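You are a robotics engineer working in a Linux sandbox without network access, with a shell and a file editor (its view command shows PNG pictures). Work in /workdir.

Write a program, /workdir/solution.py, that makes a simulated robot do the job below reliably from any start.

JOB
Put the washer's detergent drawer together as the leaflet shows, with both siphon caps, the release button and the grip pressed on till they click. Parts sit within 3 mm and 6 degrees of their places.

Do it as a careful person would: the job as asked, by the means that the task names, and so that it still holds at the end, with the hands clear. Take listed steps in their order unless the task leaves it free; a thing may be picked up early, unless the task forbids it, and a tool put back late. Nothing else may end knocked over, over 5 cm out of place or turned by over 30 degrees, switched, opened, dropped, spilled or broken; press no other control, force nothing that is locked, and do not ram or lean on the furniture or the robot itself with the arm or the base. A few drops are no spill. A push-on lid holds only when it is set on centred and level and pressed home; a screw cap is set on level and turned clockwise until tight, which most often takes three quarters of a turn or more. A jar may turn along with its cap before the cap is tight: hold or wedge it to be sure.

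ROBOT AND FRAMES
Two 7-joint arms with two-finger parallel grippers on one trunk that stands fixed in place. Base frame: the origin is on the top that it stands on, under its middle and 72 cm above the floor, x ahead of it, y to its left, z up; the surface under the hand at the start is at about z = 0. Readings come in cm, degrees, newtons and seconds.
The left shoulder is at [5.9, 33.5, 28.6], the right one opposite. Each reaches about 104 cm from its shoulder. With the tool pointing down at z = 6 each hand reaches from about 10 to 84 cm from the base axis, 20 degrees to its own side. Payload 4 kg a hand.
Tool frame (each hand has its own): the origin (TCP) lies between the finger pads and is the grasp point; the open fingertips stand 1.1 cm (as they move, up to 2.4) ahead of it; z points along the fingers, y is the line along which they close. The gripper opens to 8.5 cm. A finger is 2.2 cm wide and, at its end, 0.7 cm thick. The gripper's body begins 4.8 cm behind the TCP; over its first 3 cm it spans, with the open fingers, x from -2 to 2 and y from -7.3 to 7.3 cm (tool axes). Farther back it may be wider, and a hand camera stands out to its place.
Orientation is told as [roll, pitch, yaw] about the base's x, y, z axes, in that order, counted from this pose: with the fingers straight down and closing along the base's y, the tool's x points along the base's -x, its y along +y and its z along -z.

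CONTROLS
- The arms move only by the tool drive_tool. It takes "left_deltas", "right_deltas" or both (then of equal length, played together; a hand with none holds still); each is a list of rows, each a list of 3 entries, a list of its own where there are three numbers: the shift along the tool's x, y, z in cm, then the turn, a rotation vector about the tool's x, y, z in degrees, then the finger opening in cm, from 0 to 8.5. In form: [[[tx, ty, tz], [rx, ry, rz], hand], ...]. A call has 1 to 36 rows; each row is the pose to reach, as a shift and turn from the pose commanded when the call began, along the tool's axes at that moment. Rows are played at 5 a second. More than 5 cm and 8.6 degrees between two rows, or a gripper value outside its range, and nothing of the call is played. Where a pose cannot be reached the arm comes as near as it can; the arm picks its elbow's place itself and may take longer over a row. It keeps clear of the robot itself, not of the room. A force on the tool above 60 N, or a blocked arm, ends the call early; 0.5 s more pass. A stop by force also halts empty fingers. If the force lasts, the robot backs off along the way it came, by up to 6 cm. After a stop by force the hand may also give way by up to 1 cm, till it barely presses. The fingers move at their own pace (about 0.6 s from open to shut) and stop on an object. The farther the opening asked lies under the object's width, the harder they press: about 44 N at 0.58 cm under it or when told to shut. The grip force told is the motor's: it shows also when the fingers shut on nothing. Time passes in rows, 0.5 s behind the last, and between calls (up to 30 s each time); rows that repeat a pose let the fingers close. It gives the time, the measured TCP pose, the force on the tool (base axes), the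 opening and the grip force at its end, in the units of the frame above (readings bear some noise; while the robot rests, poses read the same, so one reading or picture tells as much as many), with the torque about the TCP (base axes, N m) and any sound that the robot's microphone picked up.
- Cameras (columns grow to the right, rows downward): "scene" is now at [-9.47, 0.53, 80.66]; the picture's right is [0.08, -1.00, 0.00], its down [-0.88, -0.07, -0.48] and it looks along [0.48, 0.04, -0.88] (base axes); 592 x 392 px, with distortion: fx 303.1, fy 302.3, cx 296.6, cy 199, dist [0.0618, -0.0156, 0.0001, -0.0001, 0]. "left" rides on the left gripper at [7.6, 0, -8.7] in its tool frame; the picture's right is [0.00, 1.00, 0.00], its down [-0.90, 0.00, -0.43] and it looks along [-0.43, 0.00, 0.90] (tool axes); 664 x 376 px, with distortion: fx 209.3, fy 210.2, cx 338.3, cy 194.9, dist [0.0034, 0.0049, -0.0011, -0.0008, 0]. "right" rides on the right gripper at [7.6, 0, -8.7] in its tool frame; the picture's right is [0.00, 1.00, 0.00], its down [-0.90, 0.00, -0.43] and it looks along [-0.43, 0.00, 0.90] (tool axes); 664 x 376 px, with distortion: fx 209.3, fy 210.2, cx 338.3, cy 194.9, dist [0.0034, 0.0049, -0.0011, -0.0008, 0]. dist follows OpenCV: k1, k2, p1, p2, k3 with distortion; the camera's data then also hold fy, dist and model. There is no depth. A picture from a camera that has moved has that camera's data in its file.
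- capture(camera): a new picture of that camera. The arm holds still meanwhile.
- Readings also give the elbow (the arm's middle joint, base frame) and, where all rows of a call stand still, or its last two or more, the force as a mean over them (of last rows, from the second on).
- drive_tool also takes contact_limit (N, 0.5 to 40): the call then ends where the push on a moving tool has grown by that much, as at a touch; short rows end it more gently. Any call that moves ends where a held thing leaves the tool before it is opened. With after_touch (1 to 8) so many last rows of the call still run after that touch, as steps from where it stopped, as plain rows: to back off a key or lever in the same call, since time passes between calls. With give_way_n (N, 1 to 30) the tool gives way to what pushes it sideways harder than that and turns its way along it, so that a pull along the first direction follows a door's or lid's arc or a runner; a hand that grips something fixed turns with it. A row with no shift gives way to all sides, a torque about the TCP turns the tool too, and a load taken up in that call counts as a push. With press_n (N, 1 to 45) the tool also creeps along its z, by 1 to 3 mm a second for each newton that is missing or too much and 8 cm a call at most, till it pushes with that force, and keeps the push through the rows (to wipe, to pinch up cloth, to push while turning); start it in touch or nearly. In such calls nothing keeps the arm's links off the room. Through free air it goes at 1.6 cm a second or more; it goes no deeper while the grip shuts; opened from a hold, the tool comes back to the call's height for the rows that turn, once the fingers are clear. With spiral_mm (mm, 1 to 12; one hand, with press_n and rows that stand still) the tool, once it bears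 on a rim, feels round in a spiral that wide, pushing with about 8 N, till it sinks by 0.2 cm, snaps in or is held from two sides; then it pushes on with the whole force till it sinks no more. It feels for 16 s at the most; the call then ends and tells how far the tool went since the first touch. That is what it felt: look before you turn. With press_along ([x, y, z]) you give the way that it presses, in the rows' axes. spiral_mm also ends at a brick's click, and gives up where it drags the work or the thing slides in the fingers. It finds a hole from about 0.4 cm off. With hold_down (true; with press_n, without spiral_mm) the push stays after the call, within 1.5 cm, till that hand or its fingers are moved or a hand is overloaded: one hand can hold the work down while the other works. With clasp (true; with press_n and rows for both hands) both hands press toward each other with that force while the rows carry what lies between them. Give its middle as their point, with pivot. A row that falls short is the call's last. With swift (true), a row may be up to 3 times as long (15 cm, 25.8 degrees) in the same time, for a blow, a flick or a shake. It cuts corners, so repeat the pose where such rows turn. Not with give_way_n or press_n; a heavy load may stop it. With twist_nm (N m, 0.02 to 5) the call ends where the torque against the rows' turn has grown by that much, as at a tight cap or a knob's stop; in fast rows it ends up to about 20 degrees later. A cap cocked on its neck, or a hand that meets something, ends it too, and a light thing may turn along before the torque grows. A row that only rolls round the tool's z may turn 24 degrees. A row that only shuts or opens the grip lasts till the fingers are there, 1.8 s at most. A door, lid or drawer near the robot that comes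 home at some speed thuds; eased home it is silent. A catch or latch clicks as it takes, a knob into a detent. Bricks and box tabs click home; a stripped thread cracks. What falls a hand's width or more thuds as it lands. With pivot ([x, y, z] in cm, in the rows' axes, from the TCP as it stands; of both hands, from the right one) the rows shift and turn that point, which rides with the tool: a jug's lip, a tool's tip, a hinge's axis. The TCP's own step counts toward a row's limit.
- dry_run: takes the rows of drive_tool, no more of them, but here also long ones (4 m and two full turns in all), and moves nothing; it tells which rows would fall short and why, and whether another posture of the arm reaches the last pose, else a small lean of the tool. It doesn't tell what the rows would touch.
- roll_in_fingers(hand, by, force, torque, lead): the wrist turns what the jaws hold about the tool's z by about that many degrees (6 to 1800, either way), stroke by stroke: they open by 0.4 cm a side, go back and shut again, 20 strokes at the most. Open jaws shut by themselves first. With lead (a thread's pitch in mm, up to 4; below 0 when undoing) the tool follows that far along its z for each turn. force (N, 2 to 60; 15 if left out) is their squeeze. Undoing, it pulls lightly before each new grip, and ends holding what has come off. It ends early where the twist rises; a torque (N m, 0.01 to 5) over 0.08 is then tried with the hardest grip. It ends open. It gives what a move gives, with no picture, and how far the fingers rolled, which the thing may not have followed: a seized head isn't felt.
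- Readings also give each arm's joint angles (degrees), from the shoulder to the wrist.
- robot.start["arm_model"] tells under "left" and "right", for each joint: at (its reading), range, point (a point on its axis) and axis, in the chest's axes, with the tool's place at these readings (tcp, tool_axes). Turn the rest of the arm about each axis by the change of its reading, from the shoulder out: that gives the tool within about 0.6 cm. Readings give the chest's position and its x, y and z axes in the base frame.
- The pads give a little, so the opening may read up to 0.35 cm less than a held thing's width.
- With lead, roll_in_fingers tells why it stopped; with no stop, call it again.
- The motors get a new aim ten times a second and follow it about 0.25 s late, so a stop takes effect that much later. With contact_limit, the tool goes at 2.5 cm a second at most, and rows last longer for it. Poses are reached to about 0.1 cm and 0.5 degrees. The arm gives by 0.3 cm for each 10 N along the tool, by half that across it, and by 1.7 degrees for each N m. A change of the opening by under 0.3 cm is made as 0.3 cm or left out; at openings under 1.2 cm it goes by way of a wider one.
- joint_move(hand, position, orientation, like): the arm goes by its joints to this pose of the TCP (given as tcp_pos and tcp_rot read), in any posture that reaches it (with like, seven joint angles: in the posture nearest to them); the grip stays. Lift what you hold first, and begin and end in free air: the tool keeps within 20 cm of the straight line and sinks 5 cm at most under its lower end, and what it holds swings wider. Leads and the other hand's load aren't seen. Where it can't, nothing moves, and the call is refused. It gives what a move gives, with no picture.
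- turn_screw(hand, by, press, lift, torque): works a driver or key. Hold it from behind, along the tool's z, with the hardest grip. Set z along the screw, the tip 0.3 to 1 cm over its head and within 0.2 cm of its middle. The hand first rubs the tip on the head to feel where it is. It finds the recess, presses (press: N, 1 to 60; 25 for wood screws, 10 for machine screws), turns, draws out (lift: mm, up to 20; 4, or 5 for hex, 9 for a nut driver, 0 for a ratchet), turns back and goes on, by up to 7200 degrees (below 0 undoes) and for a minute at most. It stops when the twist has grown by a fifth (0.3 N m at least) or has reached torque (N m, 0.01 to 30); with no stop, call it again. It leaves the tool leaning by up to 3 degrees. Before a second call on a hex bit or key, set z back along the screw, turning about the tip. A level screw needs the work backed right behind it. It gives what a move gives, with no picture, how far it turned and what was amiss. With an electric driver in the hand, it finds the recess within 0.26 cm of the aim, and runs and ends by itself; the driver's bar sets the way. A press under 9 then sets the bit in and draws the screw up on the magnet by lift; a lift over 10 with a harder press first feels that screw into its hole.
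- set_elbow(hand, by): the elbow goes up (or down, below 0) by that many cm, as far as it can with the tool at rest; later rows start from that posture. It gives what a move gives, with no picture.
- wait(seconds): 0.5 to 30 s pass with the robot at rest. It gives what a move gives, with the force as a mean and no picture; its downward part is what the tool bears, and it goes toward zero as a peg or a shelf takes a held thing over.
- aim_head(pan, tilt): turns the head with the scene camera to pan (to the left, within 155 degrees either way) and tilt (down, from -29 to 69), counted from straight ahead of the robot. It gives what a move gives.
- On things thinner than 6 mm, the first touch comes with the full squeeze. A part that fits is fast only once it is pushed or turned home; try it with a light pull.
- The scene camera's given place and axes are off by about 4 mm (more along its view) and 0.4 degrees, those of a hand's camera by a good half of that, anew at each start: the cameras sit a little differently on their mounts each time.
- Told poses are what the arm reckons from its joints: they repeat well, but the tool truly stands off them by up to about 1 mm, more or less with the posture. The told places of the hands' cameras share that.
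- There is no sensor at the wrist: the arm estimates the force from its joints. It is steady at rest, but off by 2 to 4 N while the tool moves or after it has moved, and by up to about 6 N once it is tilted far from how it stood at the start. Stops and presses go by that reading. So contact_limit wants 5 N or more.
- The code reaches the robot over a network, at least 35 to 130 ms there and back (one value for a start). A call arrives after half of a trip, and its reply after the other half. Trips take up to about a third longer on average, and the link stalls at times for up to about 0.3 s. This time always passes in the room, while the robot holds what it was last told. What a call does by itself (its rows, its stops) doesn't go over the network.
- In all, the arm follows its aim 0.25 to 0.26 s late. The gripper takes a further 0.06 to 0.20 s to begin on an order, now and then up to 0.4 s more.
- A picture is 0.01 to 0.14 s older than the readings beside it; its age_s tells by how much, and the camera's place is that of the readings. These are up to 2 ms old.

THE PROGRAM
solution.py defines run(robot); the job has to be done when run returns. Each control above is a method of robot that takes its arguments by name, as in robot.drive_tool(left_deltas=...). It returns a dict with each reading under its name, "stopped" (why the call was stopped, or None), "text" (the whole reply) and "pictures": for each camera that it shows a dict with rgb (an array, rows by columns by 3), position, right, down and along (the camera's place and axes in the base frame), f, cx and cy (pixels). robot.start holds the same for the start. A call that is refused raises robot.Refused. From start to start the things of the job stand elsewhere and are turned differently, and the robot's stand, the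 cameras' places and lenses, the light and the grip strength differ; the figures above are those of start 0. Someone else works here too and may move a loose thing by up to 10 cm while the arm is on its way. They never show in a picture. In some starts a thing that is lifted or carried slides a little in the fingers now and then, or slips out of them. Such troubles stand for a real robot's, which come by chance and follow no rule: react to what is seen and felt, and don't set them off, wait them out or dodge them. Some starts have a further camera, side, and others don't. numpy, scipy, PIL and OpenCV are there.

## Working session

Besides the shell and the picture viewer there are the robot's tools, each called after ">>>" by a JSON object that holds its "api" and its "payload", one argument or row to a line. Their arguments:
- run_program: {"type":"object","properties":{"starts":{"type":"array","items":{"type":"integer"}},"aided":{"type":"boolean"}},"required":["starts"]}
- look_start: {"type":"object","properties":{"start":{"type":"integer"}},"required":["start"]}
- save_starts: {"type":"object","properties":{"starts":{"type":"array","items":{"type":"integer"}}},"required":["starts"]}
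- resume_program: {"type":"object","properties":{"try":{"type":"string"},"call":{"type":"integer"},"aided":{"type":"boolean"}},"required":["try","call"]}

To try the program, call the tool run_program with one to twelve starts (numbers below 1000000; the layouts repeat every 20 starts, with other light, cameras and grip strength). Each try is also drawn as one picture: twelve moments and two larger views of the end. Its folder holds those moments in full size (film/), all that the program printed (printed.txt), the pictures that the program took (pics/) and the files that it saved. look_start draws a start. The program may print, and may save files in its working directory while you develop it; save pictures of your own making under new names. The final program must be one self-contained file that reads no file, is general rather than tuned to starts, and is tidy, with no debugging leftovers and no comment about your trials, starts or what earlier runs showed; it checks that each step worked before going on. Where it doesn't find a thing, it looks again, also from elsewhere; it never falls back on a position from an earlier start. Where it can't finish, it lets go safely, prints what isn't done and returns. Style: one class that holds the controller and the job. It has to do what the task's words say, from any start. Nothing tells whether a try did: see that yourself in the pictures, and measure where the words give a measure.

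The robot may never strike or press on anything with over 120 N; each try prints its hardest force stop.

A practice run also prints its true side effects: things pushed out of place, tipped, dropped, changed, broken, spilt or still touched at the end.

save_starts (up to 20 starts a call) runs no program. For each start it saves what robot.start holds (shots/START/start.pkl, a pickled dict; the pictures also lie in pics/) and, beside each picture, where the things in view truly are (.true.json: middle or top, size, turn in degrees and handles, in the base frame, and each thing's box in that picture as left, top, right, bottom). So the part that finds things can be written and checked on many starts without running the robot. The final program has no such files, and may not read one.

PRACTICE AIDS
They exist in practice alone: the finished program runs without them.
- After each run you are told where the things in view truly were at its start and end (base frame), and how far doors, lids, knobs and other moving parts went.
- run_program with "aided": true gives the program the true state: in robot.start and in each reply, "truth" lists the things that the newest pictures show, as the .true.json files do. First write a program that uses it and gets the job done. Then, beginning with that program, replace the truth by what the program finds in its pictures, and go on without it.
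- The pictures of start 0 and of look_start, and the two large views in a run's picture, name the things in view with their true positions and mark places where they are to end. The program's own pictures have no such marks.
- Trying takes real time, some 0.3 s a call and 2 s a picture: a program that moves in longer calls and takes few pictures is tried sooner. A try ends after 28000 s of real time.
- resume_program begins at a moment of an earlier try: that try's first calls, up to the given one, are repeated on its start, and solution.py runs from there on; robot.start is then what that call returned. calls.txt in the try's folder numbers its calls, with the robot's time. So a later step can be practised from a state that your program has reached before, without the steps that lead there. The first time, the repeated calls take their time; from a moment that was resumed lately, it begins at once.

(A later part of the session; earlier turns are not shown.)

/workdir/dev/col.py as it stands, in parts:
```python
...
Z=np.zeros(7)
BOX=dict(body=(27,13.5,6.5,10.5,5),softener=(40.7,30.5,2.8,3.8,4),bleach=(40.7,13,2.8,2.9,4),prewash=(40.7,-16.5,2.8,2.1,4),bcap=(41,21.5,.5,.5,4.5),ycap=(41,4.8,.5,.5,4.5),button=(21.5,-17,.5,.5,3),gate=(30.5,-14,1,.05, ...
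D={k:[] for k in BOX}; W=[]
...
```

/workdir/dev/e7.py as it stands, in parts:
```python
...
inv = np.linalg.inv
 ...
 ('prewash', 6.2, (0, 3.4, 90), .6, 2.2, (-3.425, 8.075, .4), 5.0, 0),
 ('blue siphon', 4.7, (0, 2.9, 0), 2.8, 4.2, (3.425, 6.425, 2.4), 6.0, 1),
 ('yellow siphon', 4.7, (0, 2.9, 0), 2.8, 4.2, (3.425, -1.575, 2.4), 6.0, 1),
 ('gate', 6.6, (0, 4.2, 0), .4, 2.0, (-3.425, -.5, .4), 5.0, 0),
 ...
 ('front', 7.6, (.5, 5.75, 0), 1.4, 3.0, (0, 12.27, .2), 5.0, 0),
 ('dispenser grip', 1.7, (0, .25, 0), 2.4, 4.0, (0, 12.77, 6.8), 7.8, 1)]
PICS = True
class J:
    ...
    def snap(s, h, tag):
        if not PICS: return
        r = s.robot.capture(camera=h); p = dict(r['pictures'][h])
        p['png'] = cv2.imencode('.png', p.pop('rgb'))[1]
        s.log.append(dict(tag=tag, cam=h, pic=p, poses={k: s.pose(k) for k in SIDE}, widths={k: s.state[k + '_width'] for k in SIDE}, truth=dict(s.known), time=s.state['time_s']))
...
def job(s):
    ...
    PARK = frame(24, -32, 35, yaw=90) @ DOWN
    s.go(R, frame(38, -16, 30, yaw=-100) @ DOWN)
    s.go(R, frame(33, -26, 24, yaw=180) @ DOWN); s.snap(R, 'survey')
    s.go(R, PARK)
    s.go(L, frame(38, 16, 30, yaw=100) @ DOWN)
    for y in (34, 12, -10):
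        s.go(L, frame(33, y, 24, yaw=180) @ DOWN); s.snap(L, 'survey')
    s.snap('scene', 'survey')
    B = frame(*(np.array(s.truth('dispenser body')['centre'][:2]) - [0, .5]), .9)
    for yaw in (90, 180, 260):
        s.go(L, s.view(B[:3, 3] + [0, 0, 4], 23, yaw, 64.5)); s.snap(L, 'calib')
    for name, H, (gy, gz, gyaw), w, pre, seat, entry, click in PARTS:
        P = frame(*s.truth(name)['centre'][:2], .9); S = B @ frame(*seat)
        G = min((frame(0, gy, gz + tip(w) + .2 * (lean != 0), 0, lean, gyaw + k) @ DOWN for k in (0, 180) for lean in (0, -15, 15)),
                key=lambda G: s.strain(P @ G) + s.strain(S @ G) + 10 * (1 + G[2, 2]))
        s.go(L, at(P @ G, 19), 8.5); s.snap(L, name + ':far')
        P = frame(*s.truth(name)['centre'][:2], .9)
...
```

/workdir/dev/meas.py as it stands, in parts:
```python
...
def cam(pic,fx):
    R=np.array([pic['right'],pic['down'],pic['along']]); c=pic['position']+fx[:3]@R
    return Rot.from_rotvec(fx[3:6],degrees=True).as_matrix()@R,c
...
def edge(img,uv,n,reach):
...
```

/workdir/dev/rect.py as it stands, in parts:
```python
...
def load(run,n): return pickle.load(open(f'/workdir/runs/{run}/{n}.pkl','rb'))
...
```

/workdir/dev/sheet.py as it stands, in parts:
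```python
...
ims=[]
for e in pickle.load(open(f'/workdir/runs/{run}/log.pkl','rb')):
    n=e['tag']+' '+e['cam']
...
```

View /workdir/tmp/a.png

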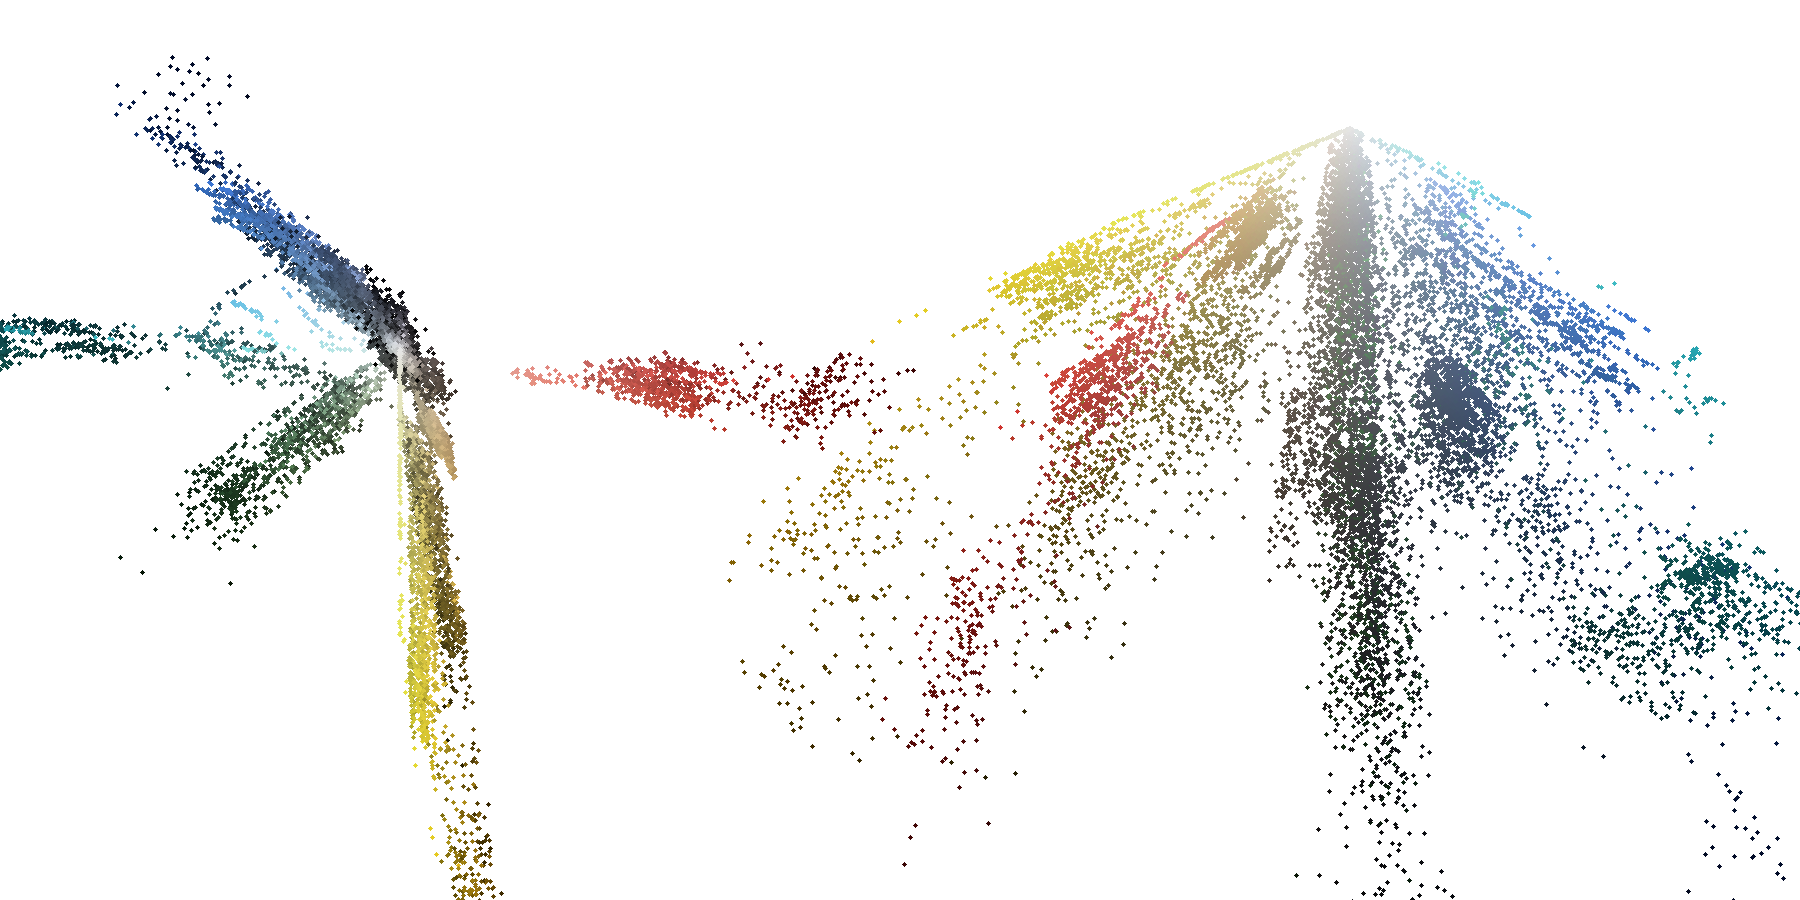

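```bash
mkdir -p /workdir/src && cd /workdir/src && cat > a_head.py <<'E'
"""Puts the washer's detergent drawer together in the order of its leaflet.

One hand, the worker, picks and sets every part; the other lends its camera from the side.
Parts are found by colour and measured by fitting their outlines to the edges in the pictures.
Lengths are in cm and angles in degrees; a pose is a 4 x 4 matrix in the base frame.
"""
from itertools import product
from types import SimpleNamespace

import cv2
import numpy as np
from numpy.linalg import inv, norm
from scipy.spatial.transform import Rotation


def frame(x=0, y=0, z=0, roll=0, pitch=0, yaw=0):
    pose = np.eye(4)
    pose[:3, :3] = Rotation.from_euler("xyz", [roll, pitch, yaw], degrees=True).as_matrix()
    pose[:3, 3] = x, y, z
    return pose


def from_step(step):
    """The pose for a shift and a rotation vector."""
    pose = frame(*step[:3])
    pose[:3, :3] = Rotation.from_rotvec(step[3:], degrees=True).as_matrix()
    return pose


def to_step(pose):
    return np.r_[pose[:3, 3], Rotation.from_matrix(pose[:3, :3]).as_rotvec(degrees=True)]


def placed(pose, points):
    return points @ pose[:3, :3].T + pose[:3, 3]


def unit(vectors):
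    return vectors / (norm(vectors, axis=-1, keepdims=True) + 1e-9)


def box(x, y, z, rounding=0):
    """A box by its extent along each axis: a pair of limits, or a half size about zero."""
    low, high = np.transpose([(-s, s) if np.isscalar(s) else sorted(s) for s in (x, y, z)])
    return np.r_[low, high, rounding]


def tray(x, y, height, floor, wall=0.3):
    return [box(x, y, (0, floor)),
            *(box((s * x, s * (x - wall)), y, (0, height)) for s in (-1, 1)),
            *(box(x, (s * y, s * (y - wall)), (0, height)) for s in (-1, 1))]


def solid(boxes=(), rods=(), spacing=0.3):
    """A shape of boxes and upright rods (x, y, radius, foot, top), with points on its edges.

    Each point has the edge's direction, the normals of its two faces, a radius and a length.
    """
    boxes, rods = np.reshape(boxes, (-1, 7)), np.reshape(rods, (-1, 5))
    axes, marks = np.eye(3), []

    def straight_edges(low, high, radius, k):
        count = int(np.ceil((high[k] - low[k]) / spacing))
        length = (high[k] - low[k]) / count
        for first, second, n in product((-1, 1), (-1, 1), range(count)):
            a, b = first * axes[k - 1], second * axes[k - 2]
            point = (low + high) / 2 + (a + b) * ((high - low) / 2 - radius)
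            point[k] = low[k] + (n + 0.5) * length
            marks.append([*point, *axes[k], *a, *b, radius, length])

    for limits, k in product(boxes, range(3)):
        straight_edges(limits[:3], limits[3:6], limits[6], k)
    for x, y, r, foot, top in rods:
        straight_edges(np.array([x - r, y - r, foot]), np.array([x + r, y + r, top]), r, 2)
        for angle, (z, face) in product(np.arange(32) * np.pi / 16, ((foot, -1), (top, 1))):
            c, s = np.cos(angle), np.sin(angle)
            marks.append([x + r * c, y + r * s, z, -s, c, 0, c, s, 0, 0, 0, face, 0, r / 5])
    marks = np.array(marks)
    inset = 0.3 * boxes[:, 6:]
    shape = SimpleNamespace(low=boxes[:, :3] + inset, high=boxes[:, 3:6] - inset, rods=rods)
    point, a, b, radius = marks[:, :3], marks[:, 6:9], marks[:, 9:12], marks[:, 12:13]
    for probe in (a - b, b - a):
        start = point + radius * (a + b) + 0.02 * probe
        marks[crosses(shape, start, start + 0.001), 13] = 0
    marks = marks[marks[:, 13] > 0]
    shape.point, shape.along, shape.face_a, shape.face_b = np.split(marks[:, :12], 4, axis=1)
    shape.radius, shape.length = marks[:, 12], marks[:, 13]
    shape.hull = shape.point + shape.radius[:, None] * unit(shape.face_a + shape.face_b)
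    shape.middle = (shape.hull.min(0) + shape.hull.max(0)) / 2
    return shape


def crosses(shape, starts, end):
    """Which of the lines from the starts to the end pass through the shape."""
    starts, way = starts[:, None], (end - starts)[:, None] + 1e-9
    one, other = (shape.low - starts) / way, (shape.high - starts) / way
    enter, leave = np.minimum(one, other).max(2), np.maximum(one, other).min(2)
    if len(shape.rods):
        off = starts[..., :2] - shape.rods[:, :2]
        square = (way[..., :2] ** 2).sum(2)
        nearest = -(off * way[..., :2]).sum(2) / square
        half = nearest ** 2 - ((off ** 2).sum(2) - shape.rods[:, 2] ** 2) / square
        half = np.sqrt(np.maximum(half, 0))
        ends = (shape.rods[:, 3:] - starts[..., 2:]) / way[..., 2:]
        enter = np.hstack([enter, np.maximum(nearest - half, ends.min(2))])
        leave = np.hstack([leave, np.minimum(nearest + half, ends.max(2))])
    return (np.maximum(enter, 0) < np.minimum(leave, 1)).any(1)


def fingertip(opening):
    """How far the fingertips stand ahead of the TCP."""
    return np.sqrt(5.7 ** 2 - (opening / 2 - 0.55) ** 2) - 3.24


def gripper(opening):
    """Boxes in the tool frame that cover the fingers, their links and the palm."""
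    tip, gap = fingertip(opening), opening / 2 + 0.03
    boxes = [box(3.8, 4.5, (-16, -6.5))]
    for s in (-1, 1):
        boxes += [box(1.2, (s * gap, s * (gap + 1.3)), (tip - 4, tip + 0.1)),
                  box(1.5, (s * (gap + 0.3), s * (gap + 3.0)), (tip - 5.5, tip - 3.3)),
                  box(2.0, (s * (gap - 0.8), s * (gap + 4.5)), (-10, tip - 4.5))]
    boxes = np.array(boxes)
    return SimpleNamespace(low=boxes[:, :3], high=boxes[:, 3:6], rods=())


def body_shape():
    boxes = tray(7, 11, 5, 0.4) + [box(0.15, 11, (0, 5))]
    boxes += [box((0, x), (y - 0.15, y + 0.15), (0, 5)) for x, y in ((7, 2), (7, -5.15), (-7, 5.3))]
    boxes += [box(3.8, (11, 11.5), (0, 5)), box(4.8, (11.5, 12), (0, 5))]
    boxes += [box(x, (y + s * 0.275, y + s * 0.575), (0, 4.7))
              for x, y, s in product(((-6.7, -6.3), (-0.55, -0.15)), (-0.5, -7.5), (-1, 1))]
    return solid(boxes, [(3.425, -8, 0.5, 0, 4.3), (3.425, -8, 0.8, 0, 3.0)], spacing=0.45)


def front_shape():
    return solid([box(8.2, (-0.2, 1.2), (0, 6.6), 0.3), box(2.5, (0.2, 0.8), (6, 7.6)),
                  box(5.6, (-1.2, 0), (4.8, 5.6)),
                  *(box((s * 3.95, s * 5.6), (-1.2, 0), (0, 5.6)) for s in (-1, 1))])


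TUBE = [(0, 0, 0.6, 0, 5.6), (0, 0, 0.8, 0, 2.0)]
CAP = solid(rods=[(0, 0, 1.0, 0, 3.8), (0, 0, 1.4, 3.8, 4.7)])
PLATE = solid([box(3.2, 0.2, (0, 4.4)), box(1.3, 0.2, (0, 6.6))])
BUTTON = solid(rods=[(0, 0, 0.8, 0, 2.0), (0, 0, 1.4, 2.0, 3.2)])

# The parts in the leaflet's order, each with its origin in the middle of its foot.
# repeat: the turn after which it looks the same (0: round).   base, seat: what it sits on, where.
# entry: how far over the seat it meets its guides.   clicks: it has to be pressed on.
# pinch: y and z of the fingertips, the turn of the hand and the width between the pads.
BODY = dict(name="body", colour="white", shape=body_shape(), repeat=360)
PARTS = [
    dict(name="softener insert", colour="light blue", shape=solid(tray(3.2, 4.2, 4.2, 0.3), TUBE),
         repeat=180, base="body", seat=(3.425, 6.425, 0.4), entry=4.6, pinch=(0, 2.8, 0, 1.2)),
    dict(name="bleach insert", colour="olive", shape=solid(tray(3.2, 3.35, 4.2, 0.3), TUBE),
         repeat=180, base="body", seat=(3.425, -1.575, 0.4), entry=4.6, pinch=(0, 2.8, 0, 1.2)),
    dict(name="prewash insert", colour="green",
         shape=solid(tray(3.2, 2.55, 4.2, 0.3) + [box(0.3, 1.2, (0, 6.2))]),
         repeat=180, base="body", seat=(-3.425, 8.075, 0.4), entry=4.6, pinch=(0, 3.4, 90, 0.6)),
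    dict(name="blue siphon cap", colour="blue", shape=CAP, clicks=True,
         repeat=0, base="softener insert", seat=(0, 0, 2.0), entry=3.6, pinch=(0, 2.8, 0, 2.8)),
    dict(name="yellow siphon cap", colour="yellow", shape=CAP, clicks=True,
         repeat=0, base="bleach insert", seat=(0, 0, 2.0), entry=3.6, pinch=(0, 2.8, 0, 2.8)),
    dict(name="liquid gate", colour="teal", shape=PLATE,
         repeat=180, base="body", seat=(-3.425, -0.5, 0.4), entry=4.6, pinch=(0, 4.0, 0, 0.4)),
    dict(name="outlet grid", colour="grey", shape=PLATE,
         repeat=180, base="body", seat=(-3.425, -7.5, 0.4), entry=4.6, pinch=(0, 4.0, 0, 0.4)),
    dict(name="release button", colour="red", shape=BUTTON, clicks=True,
         repeat=0, base="body", seat=(3.425, -8, 3.0), entry=1.3, pinch=(0, 1.6, 0, 2.8)),
    dict(name="front", colour="grey", shape=front_shape(),
         repeat=360, base="body", seat=(0, 12.27, 0.2), entry=4.8, pinch=(0.5, 5.7, 0, 1.4)),
    dict(name="grip", colour="white", shape=solid([box(5.5, 1.2, (0, 1.7), 0.3)]), clicks=True,
         repeat=180, base="front", seat=(0, 0.5, 6.6), entry=1.0, pinch=(0, 0.2, 0, 2.4)),
]

# Lit and shaded tints, in a light that gives the work board the first of its own.
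TINTS = {
    "board": [(76, 93, 120), (50, 63, 85)], "wood": [(211, 187, 140), (160, 128, 85)],
    "black": [(20, 20, 19)], "white": [(220, 219, 215), (155, 154, 150)],
    "grey": [(98, 98, 98), (66, 66, 69), (42, 42, 46)],
    "light blue": [(160, 190, 218), (105, 138, 172), (66, 102, 138)],
    "blue": [(86, 134, 205), (28, 70, 150)], "olive": [(205, 195, 125), (135, 120, 58)],
    "yellow": [(224, 205, 69), (160, 130, 18)], "red": [(198, 77, 67), (110, 22, 20)],
    "green": [(135, 175, 138), (66, 102, 68), (32, 60, 34)],
    "teal": [(14, 86, 88), (70, 145, 145)],
}

DOWN = np.diag([-1.0, 1.0, -1.0, 1.0])     # the tool's axes when its angles read zero
CAMERA = np.array([[0, -0.9026, -0.4305, 7.56], [1, 0, 0, 0],
                   [0, -0.4305, 0.9026, -8.6], [0, 0, 0, 1]])     # in the tool frame
SIDE = {"left": 1, "right": -1}
BOARD_TOP = 0.9

# How far a pose may be off before a fit: three shifts and three turns.
MOUNT_PLAY = (0.25, 0.25, 0.25, 0.4, 0.4, 0.4)
VIEW_PLAY = (0.05, 0.05, 0.05, 0.12, 0.12, 0.12)
STANDING_PLAY = (1, 1, 0.1, 0.3, 0.3, 5)
SEATED_PLAY = (0.15, 0.15, 0.02, 0.3, 0.3, 1)
LOOSE_PLAY = (1, 1, 1, 5, 5, 5)
HELD_PLAY = (1, 0.1, 1, 1, 10, 2)
E
cat > c_vision.py <<'E'
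    # ---------------------------------------------------------------- pictures

    def look(self, hand):
        """A new picture of that hand's camera, with what is needed to measure in it."""
        picture = self.robot.capture(camera=hand)["pictures"][hand]
        told = frame(*picture["position"])
        axes = np.transpose([picture["right"], picture["down"], picture["along"]])
        told[:3, :3] = Rotation.from_matrix(axes).as_matrix()
        image = np.asarray(picture["rgb"], np.float32)
        return SimpleNamespace(
            hand=hand, lens=picture, image=image, pose=told @ self.mount[hand],
            edges=self.edge_field(image), colours=self.colour_names(image),
            grippers=[(gripper(self.state[h + "_width"]), self.tool(h)) for h in SIDE])

    @staticmethod
    def edge_field(image):
        """At each pixel the direction of its edge as a doubled angle, longer for a clear edge."""
        smooth = cv2.GaussianBlur(image, (0, 0), 0.7)
        dx, dy = (cv2.Sobel(smooth, -1, *order, scale=1 / 8) for order in ((1, 0), (0, 1)))
        xx, yy, xy = (cv2.transform(v, np.ones((1, 3))) for v in (dx * dx, dy * dy, dx * dy))
        return np.dstack([xx - yy, 2 * xy]) / (xx + yy + 12 ** 2)[..., None]

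    @staticmethod
    def colour_names(image):
        """At each pixel the number of the nearest colour, balanced by the work board."""
        image = cv2.GaussianBlur(image, (0, 0), 0.7)
        bluish = image[(image[..., 2] > 1.25 * image[..., 0]) & (image[..., 2] > 50)]
        if len(bluish) > 5000:
            gain = TINTS["board"][0] / np.median(bluish[::7], axis=0)
            image = np.where(image > 250, 250, image * gain.astype(np.float32))
        traits = np.float32([[1, 0, 0.22], [-1, -1, 0.22], [0, 1, 0.22]])
        tints = np.log(np.float32(sum(TINTS.values(), [])) + 12) @ traits
        numbers = np.repeat(np.arange(len(TINTS)), [len(t) for t in TINTS.values()])
        likeness = np.log(image.reshape(-1, 3) + 12) @ (traits @ tints.T) - (tints ** 2).sum(1) / 2
        return numbers[likeness.argmax(1)].reshape(image.shape[:2])

    @staticmethod
    def coloured(view, colour):
        return np.float32(view.colours == list(TINTS).index(colour))

    @staticmethod
    def project(view, points):
        """The pixels of the points, and whether they lie in the picture."""
        x, y, z = np.moveaxis(placed(inv(view.pose), points), -1, 0)
        x, y = x / np.maximum(z, 0.5), y / np.maximum(z, 0.5)
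        lens, r = view.lens, x * x + y * y
        k1, k2, p1, p2, k3 = lens.get("dist", np.zeros(5))
        radial = 1 + r * (k1 + r * (k2 + r * k3))
        u = lens["f"] * (x * radial + 2 * p1 * x * y + p2 * (r + 2 * x * x)) + lens["cx"]
        v = lens.get("fy", lens["f"]) * (y * radial + 2 * p2 * x * y + p1 * (r + 2 * y * y))
        pixels = np.stack([u, v + lens["cy"]], -1)
        limit = np.subtract(view.image.shape[1::-1], 5)
        return pixels, (z > 2) & (r < 4) & ((pixels > 4) & (pixels < limit)).all(-1)

    @staticmethod
    def sample(image, pixels, smoothing=cv2.INTER_LINEAR):
        return cv2.remap(image, np.float32(pixels), None, smoothing)

    def hidden(self, view, points, solids):
        mask = np.zeros(len(points), bool)
        for shape, pose in solids:
            back, rest = inv(pose), np.flatnonzero(~mask)
            mask[rest] = crosses(shape, placed(back, points[rest]), placed(back, view.pose[:3, 3]))
        return mask

    def outline(self, part, pose, view, most=10000):
        """The part's edges as the view shows them at that pose: points, pixels and normals."""
        shape = part.shape
        sight = placed(inv(pose), view.pose[:3, 3]) - shape.point
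        a, b = (shape.face_a * sight).sum(1), (shape.face_b * sight).sum(1)
        chosen = np.flatnonzero((a * b < 0) | (a > 0) & (b > 0) & (shape.radius < 0.2))
        stride = len(chosen) // most + 1
        chosen = chosen[::stride]
        out = unit(abs(b[:, None]) * shape.face_a + abs(a[:, None]) * shape.face_b)[chosen]
        local = shape.point[chosen] + shape.radius[chosen, None] * out
        points = placed(pose, local)
        pixels, keep = self.project(view, points)
        ahead = placed(pose, local + (shape.along * shape.length[:, None])[chosen])
        way = self.project(view, ahead)[0] - pixels
        solids = [(shape, pose)] + view.grippers
        solids += [(p.shape, p.pose) for p in self.located() if p is not part]
        keep[keep] = ~self.hidden(view, placed(pose, local + 0.03 * out)[keep], solids)
        return SimpleNamespace(points=points[keep], pixels=pixels[keep],
                               normals=unit(way[keep])[:, ::-1] * (-1, 1),
                               weights=stride * np.minimum(norm(way[keep], axis=1), 4) / 4)

    def edge_offsets(self, view, line, reach):
        """How far along each normal the picture has an edge, and how clear that edge is."""
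        steps = np.arange(-reach - 1, reach + 1.01, 0.25)
        track = line.pixels[:, None] + steps[:, None] * line.normals[:, None]
        beside = line.normals[:, None, ::-1] * (-1, 1)
        profile = sum(self.sample(view.image, track + k * beside, cv2.INTER_CUBIC)
                      for k in (-1, 0, 1)) / 3
        slope = norm(profile[:, 4:] - profile[:, :-4], axis=2)
        before, here, after, steps = slope[:, :-2], slope[:, 1:-1], slope[:, 2:], steps[3:-3]
        peaks = here * (here >= before) * (here > after)
        best = (peaks * np.exp(-1.4 * (steps / reach) ** 2)).argmax(1)
        at = np.arange(len(best)), best
        bend = np.minimum(before[at] - 2 * here[at] + after[at], -1e-3)
        offsets = steps[best] + np.clip((before[at] - after[at]) / bend, -1, 1) / 8
        return offsets, np.clip((peaks[at] - 5) / 20, 0, 1)

    # ---------------------------------------------------------------- measuring

    def sweep(self, part, poses, shifts, views, blur):
        """Tries each pose with each shift; gives the one that lies best on the part's edges."""
        fields = []
        for view in views:
            near_colour = cv2.dilate(self.coloured(view, part.colour), np.ones((5, 5)))
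            field = view.edges * (0.35 + 0.65 * near_colour[..., None])
            fields.append(cv2.GaussianBlur(field, (0, 0), blur))
        best = -np.inf, None
        for pose in poses:
            scores, total = np.zeros(len(shifts)), 10
            for view, field in zip(views, fields):
                line = self.outline(part, pose, view, most=450)
                if len(line.points):
                    x, y = line.normals.T
                    wanted = np.c_[x * x - y * y, 2 * x * y] * line.weights[:, None]
                    pixels = self.project(view, line.points + shifts[:, None])[0]
                    scores += self.sample(field, pixels).reshape(len(shifts), -1) @ wanted.ravel()
                    total += line.weights.sum()
            if scores.max() / total > best[0]:
                best = scores.max() / total, frame(*shifts[scores.argmax()]) @ pose
        return best

    def fit(self, views, free, calibrate=None, reaches=(2.5, 2, 1.5, 1.5)):
        """Moves parts and cameras till the outlines lie on the edges, and sets each part's match.

        free lists (part, pivot, play): the part may shift and turn by that much in that frame.
        """
        plays = [play for _, _, play in free] + [VIEW_PLAY] * len(views) + [MOUNT_PLAY]
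        stiffness = 1 / np.ravel(plays) ** 2
        moved = np.zeros(len(stiffness))
        for reach in reaches:
            rows, offsets, weights, clearness, owners = [], [], [], [], []
            for (n, view), (k, (part, pivot, _)) in product(enumerate(views), enumerate(free)):
                line = self.outline(part, part.pose, view)
                if not len(line.points):
                    continue
                local = placed(inv(view.pose), line.points)
                inward = -(line.normals * local[:, :2]).sum(1) / local[:, 2]
                pull = np.c_[line.normals, inward] * view.lens["f"] / local[:, 2:]
                row = np.zeros((len(local), len(plays), 6))
                row[:, len(free) + n] = -np.c_[pull, np.radians(np.cross(local, pull))]
                row[:, -1] = row[:, len(free) + n] * (view.hand == calibrate)
                pull = pull @ view.pose[:3, :3].T @ pivot[:3, :3]
                row[:, k] = np.c_[pull, np.radians(np.cross(placed(inv(pivot), line.points), pull))]
                offset, clear = self.edge_offsets(view, line, reach)
                for store, values in ((rows, row.reshape(len(row), -1)), (offsets, offset),
                                      (weights, line.weights), (clearness, clear),
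                                      (owners, np.full(len(row), k))):
                    store.append(values)
            ...
E
python3 - <<'E'
s=open('/workdir/src/c_vision.py').read()
s=s[:s.index('    def fit(self')]+'''    def edge_equations(self, part, pivot, view, reach):
        """For each point of the outline: how it moves in the picture with the part and with the
        camera, how far it has to move, its weight and how clear its edge is."""
        line = self.outline(part, part.pose, view)
        if not len(line.points):
            return np.zeros((0, 15))
        local = placed(inv(view.pose), line.points)
        inward = -(line.normals * local[:, :2]).sum(1) / local[:, 2]
        pull = np.c_[line.normals, inward] * view.lens["f"] / local[:, 2:]
        with_camera = -np.c_[pull, np.radians(np.cross(local, pull))]
        pull = pull @ view.pose[:3, :3].T @ pivot[:3, :3]
        with_part = np.c_[pull, np.radians(np.cross(placed(inv(pivot), line.points), pull))]
        offsets, clearness = self.edge_offsets(view, line, reach)
        return np.c_[with_part, with_camera, offsets, line.weights, clearness]

    def fit(self, views, free, calibrate=None, reaches=(2.5, 2, 1.5, 1.5)):
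        """Moves parts and cameras till the outlines lie on the edges; notes each part's match.

        free lists (part, pivot, play): the part may shift and turn by that much in that frame.
        calibrate names a hand whose camera mount is fitted too.
        """
        plays = [play for _, _, play in free] + [VIEW_PLAY] * len(views) + [MOUNT_PLAY]
        stiffness = 1 / np.ravel(plays) ** 2
        moved = np.zeros(len(stiffness))
        for reach in reaches:
            table = []
            for (k, (part, pivot, _)), (n, view) in product(enumerate(free), enumerate(views)):
                rows = self.edge_equations(part, pivot, view, reach)
                slopes = np.zeros((len(rows), len(plays), 6))
                slopes[:, k], slopes[:, len(free) + n] = rows[:, :6], rows[:, 6:12]
                slopes[:, -1] = rows[:, 6:12] * (view.hand == calibrate)
                table.append(np.c_[slopes.reshape(-1, len(moved)), rows[:, 12:], [k] * len(rows)])
            table = np.vstack(table)
            slopes, (offsets, weights, clearness, owners) = table[:, :-4], table[:, -4:].T
            step = np.zeros(len(moved))
            for _ in range(6):
                agree = clearness / (1 + ((offsets - slopes @ step) / (0.5 * reach)) ** 2) ** 2
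                weighted = slopes.T * (2 * weights * agree)
                step = np.linalg.solve(weighted @ slopes + np.diag(stiffness),
                                       weighted @ offsets - stiffness * moved)
            moved += step
            changes = [from_step(s) for s in step.reshape(-1, 6)]
            for k, (part, pivot, _) in enumerate(free):
                part.pose = pivot @ changes[k] @ inv(pivot) @ part.pose
                part.match = (weights * agree)[owners == k].sum() / (weights[owners == k].sum() + 5)
            for view, change in zip(views, changes[len(free):]):
                view.pose = view.pose @ change @ (changes[-1] if view.hand == calibrate else np.eye(4))
            if calibrate:
                self.mount[calibrate] = self.mount[calibrate] @ changes[-1]
'''
open('/workdir/src/c_vision.py','w').write(s)
E
cat > /workdir/dev/off.py <<'E'
"""offline harness: the vision methods on logged pictures"""
import pickle,sys,time,os
os.environ['OPENBLAS_NUM_THREADS']='1'
src=lambda n:open('/workdir/src/'+n).read()
exec(src('a_head.py'))
extra=src('d_find.py') if os.path.exists('/workdir/src/d_find.py') else ''
exec('class V:\n'+src('c_vision.py')+'\n'+extra)
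np.set_printoptions(precision=2,suppress=True,linewidth=220); cv2.setNumThreads(1)
NAMES=dict(zip(['body']+[p['name'] for p in PARTS],['dispenser body','softener','bleach','prewash','blue siphon','yellow siphon','gate','grid','button','front','dispenser grip']))
START=dict(zip(NAMES,[(27,13.5),(40.7,30.5),(40.7,13),(40.7,-16.5),(41,21.5),(41,4.8),(30.5,-14),(30.5,-20),(21.5,-17),(26.3,33),(36.5,40)]))
class Off(V):
    def __init__(s,run):
        s.log=[e for e in pickle.load(open(f'/workdir/runs/{run}/log.pkl','rb')) if e['tag']!='stat']
        s.parts={p['name']:SimpleNamespace(**{'clicks':False,**p},pose=None,match=0,seated=False) for p in [BODY]+PARTS}; s.body=s.parts['body']
        s.mount={h:np.eye(4) for h in SIDE}; s.robot=s; s.floor=.9
    def located(s): return [p for p in s.parts.values() if p.pose is not None]
    def capture(s,camera):
        p=dict(s.e['pic']); p['rgb']=cv2.imdecode(p['png'],1); return {'pictures':{camera:p}}
    def tool(s,h): return s.e['poses'][h]
    def views(s,tag,cam=None):
        out=[]
        for e in s.log:
            if e['tag']==tag and e['cam']!='scene' and cam in(None,e['cam']):
                s.e=e; s.state={h+'_width':w for h,w in e['widths'].items()}; out.append(s.look(e['cam'])); out[-1].e=e
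        return out
    def truth(s,e,name):
        t=[t for n,t in e['truth'].items() if NAMES[name] in n][0]; p=s.parts[name]
        return frame(*t['centre'],yaw=t['yaw']+90)@frame(*-p.shape.middle)
    def draw(s,view,parts,z=2,crop=None):
        a=cv2.resize(view.image.astype('u1')[...,::-1].copy(),None,fx=z,fy=z,interpolation=cv2.INTER_CUBIC)
        for p in parts:
            l=s.outline(p,p.pose,view)
            if not len(l.points): continue
            o,c=s.edge_offsets(view,l,1.5)
            for u,oo,cc in zip(l.pixels,o,c): cv2.circle(a,tuple((((u+.5)*z-.5)*8).round().astype(int)),7,(255,0,255) if cc<.3 else (0,255,0) if abs(oo)<.5 else (0,0,255),-1,cv2.LINE_AA,3)
        if crop is not None:
            u=s.project(view,placed(crop[0].pose,crop[0].shape.middle)[None])[0][0]*z; a=cv2.getRectSubPix(a,(crop[1],crop[2]),tuple(map(float,u.round()+.5)))
        return a[::-1,::-1].copy()
def tile(ims,cols):
    while len(ims)%cols: ims.append(ims[0]*0)
    cv2.imwrite('/workdir/tmp/a.png',np.vstack([np.hstack(ims[r:r+cols]) for r in range(0,len(ims),cols)]))
E
cd /workdir/dev && python3 - <<'E'
from off import *
ims=[]
pal=np.array([t[0] for t in TINTS.values()],'u1')[:,::-1]
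for s in (27,31,38):
    o=Off(f'010_start{s}'); t=time.time(); v=o.views('survey','left')[1:2]+o.views('grid:far')+o.views('yellow siphon:aim','right'); print(time.time()-t)
    ims+=[cv2.resize(pal[x.colours][::-1,::-1],None,fx=.8,fy=.8,interpolation=0) for x in v]
tile(ims,3)
print({n:len(p.shape.point) for n,p in o.parts.items()})
E
```

```text
0.21116161346435547
0.19690418243408203
0.18427205085754395
{'body': 1292, 'softener insert': 700, 'bleach insert': 652, 'prewash insert': 544, 'blue siphon cap': 164, 'yellow siphon cap': 164, 'liquid gate': 208, 'outlet grid': 208, 'release button': 144, 'front': 582, 'grip': 204}
```

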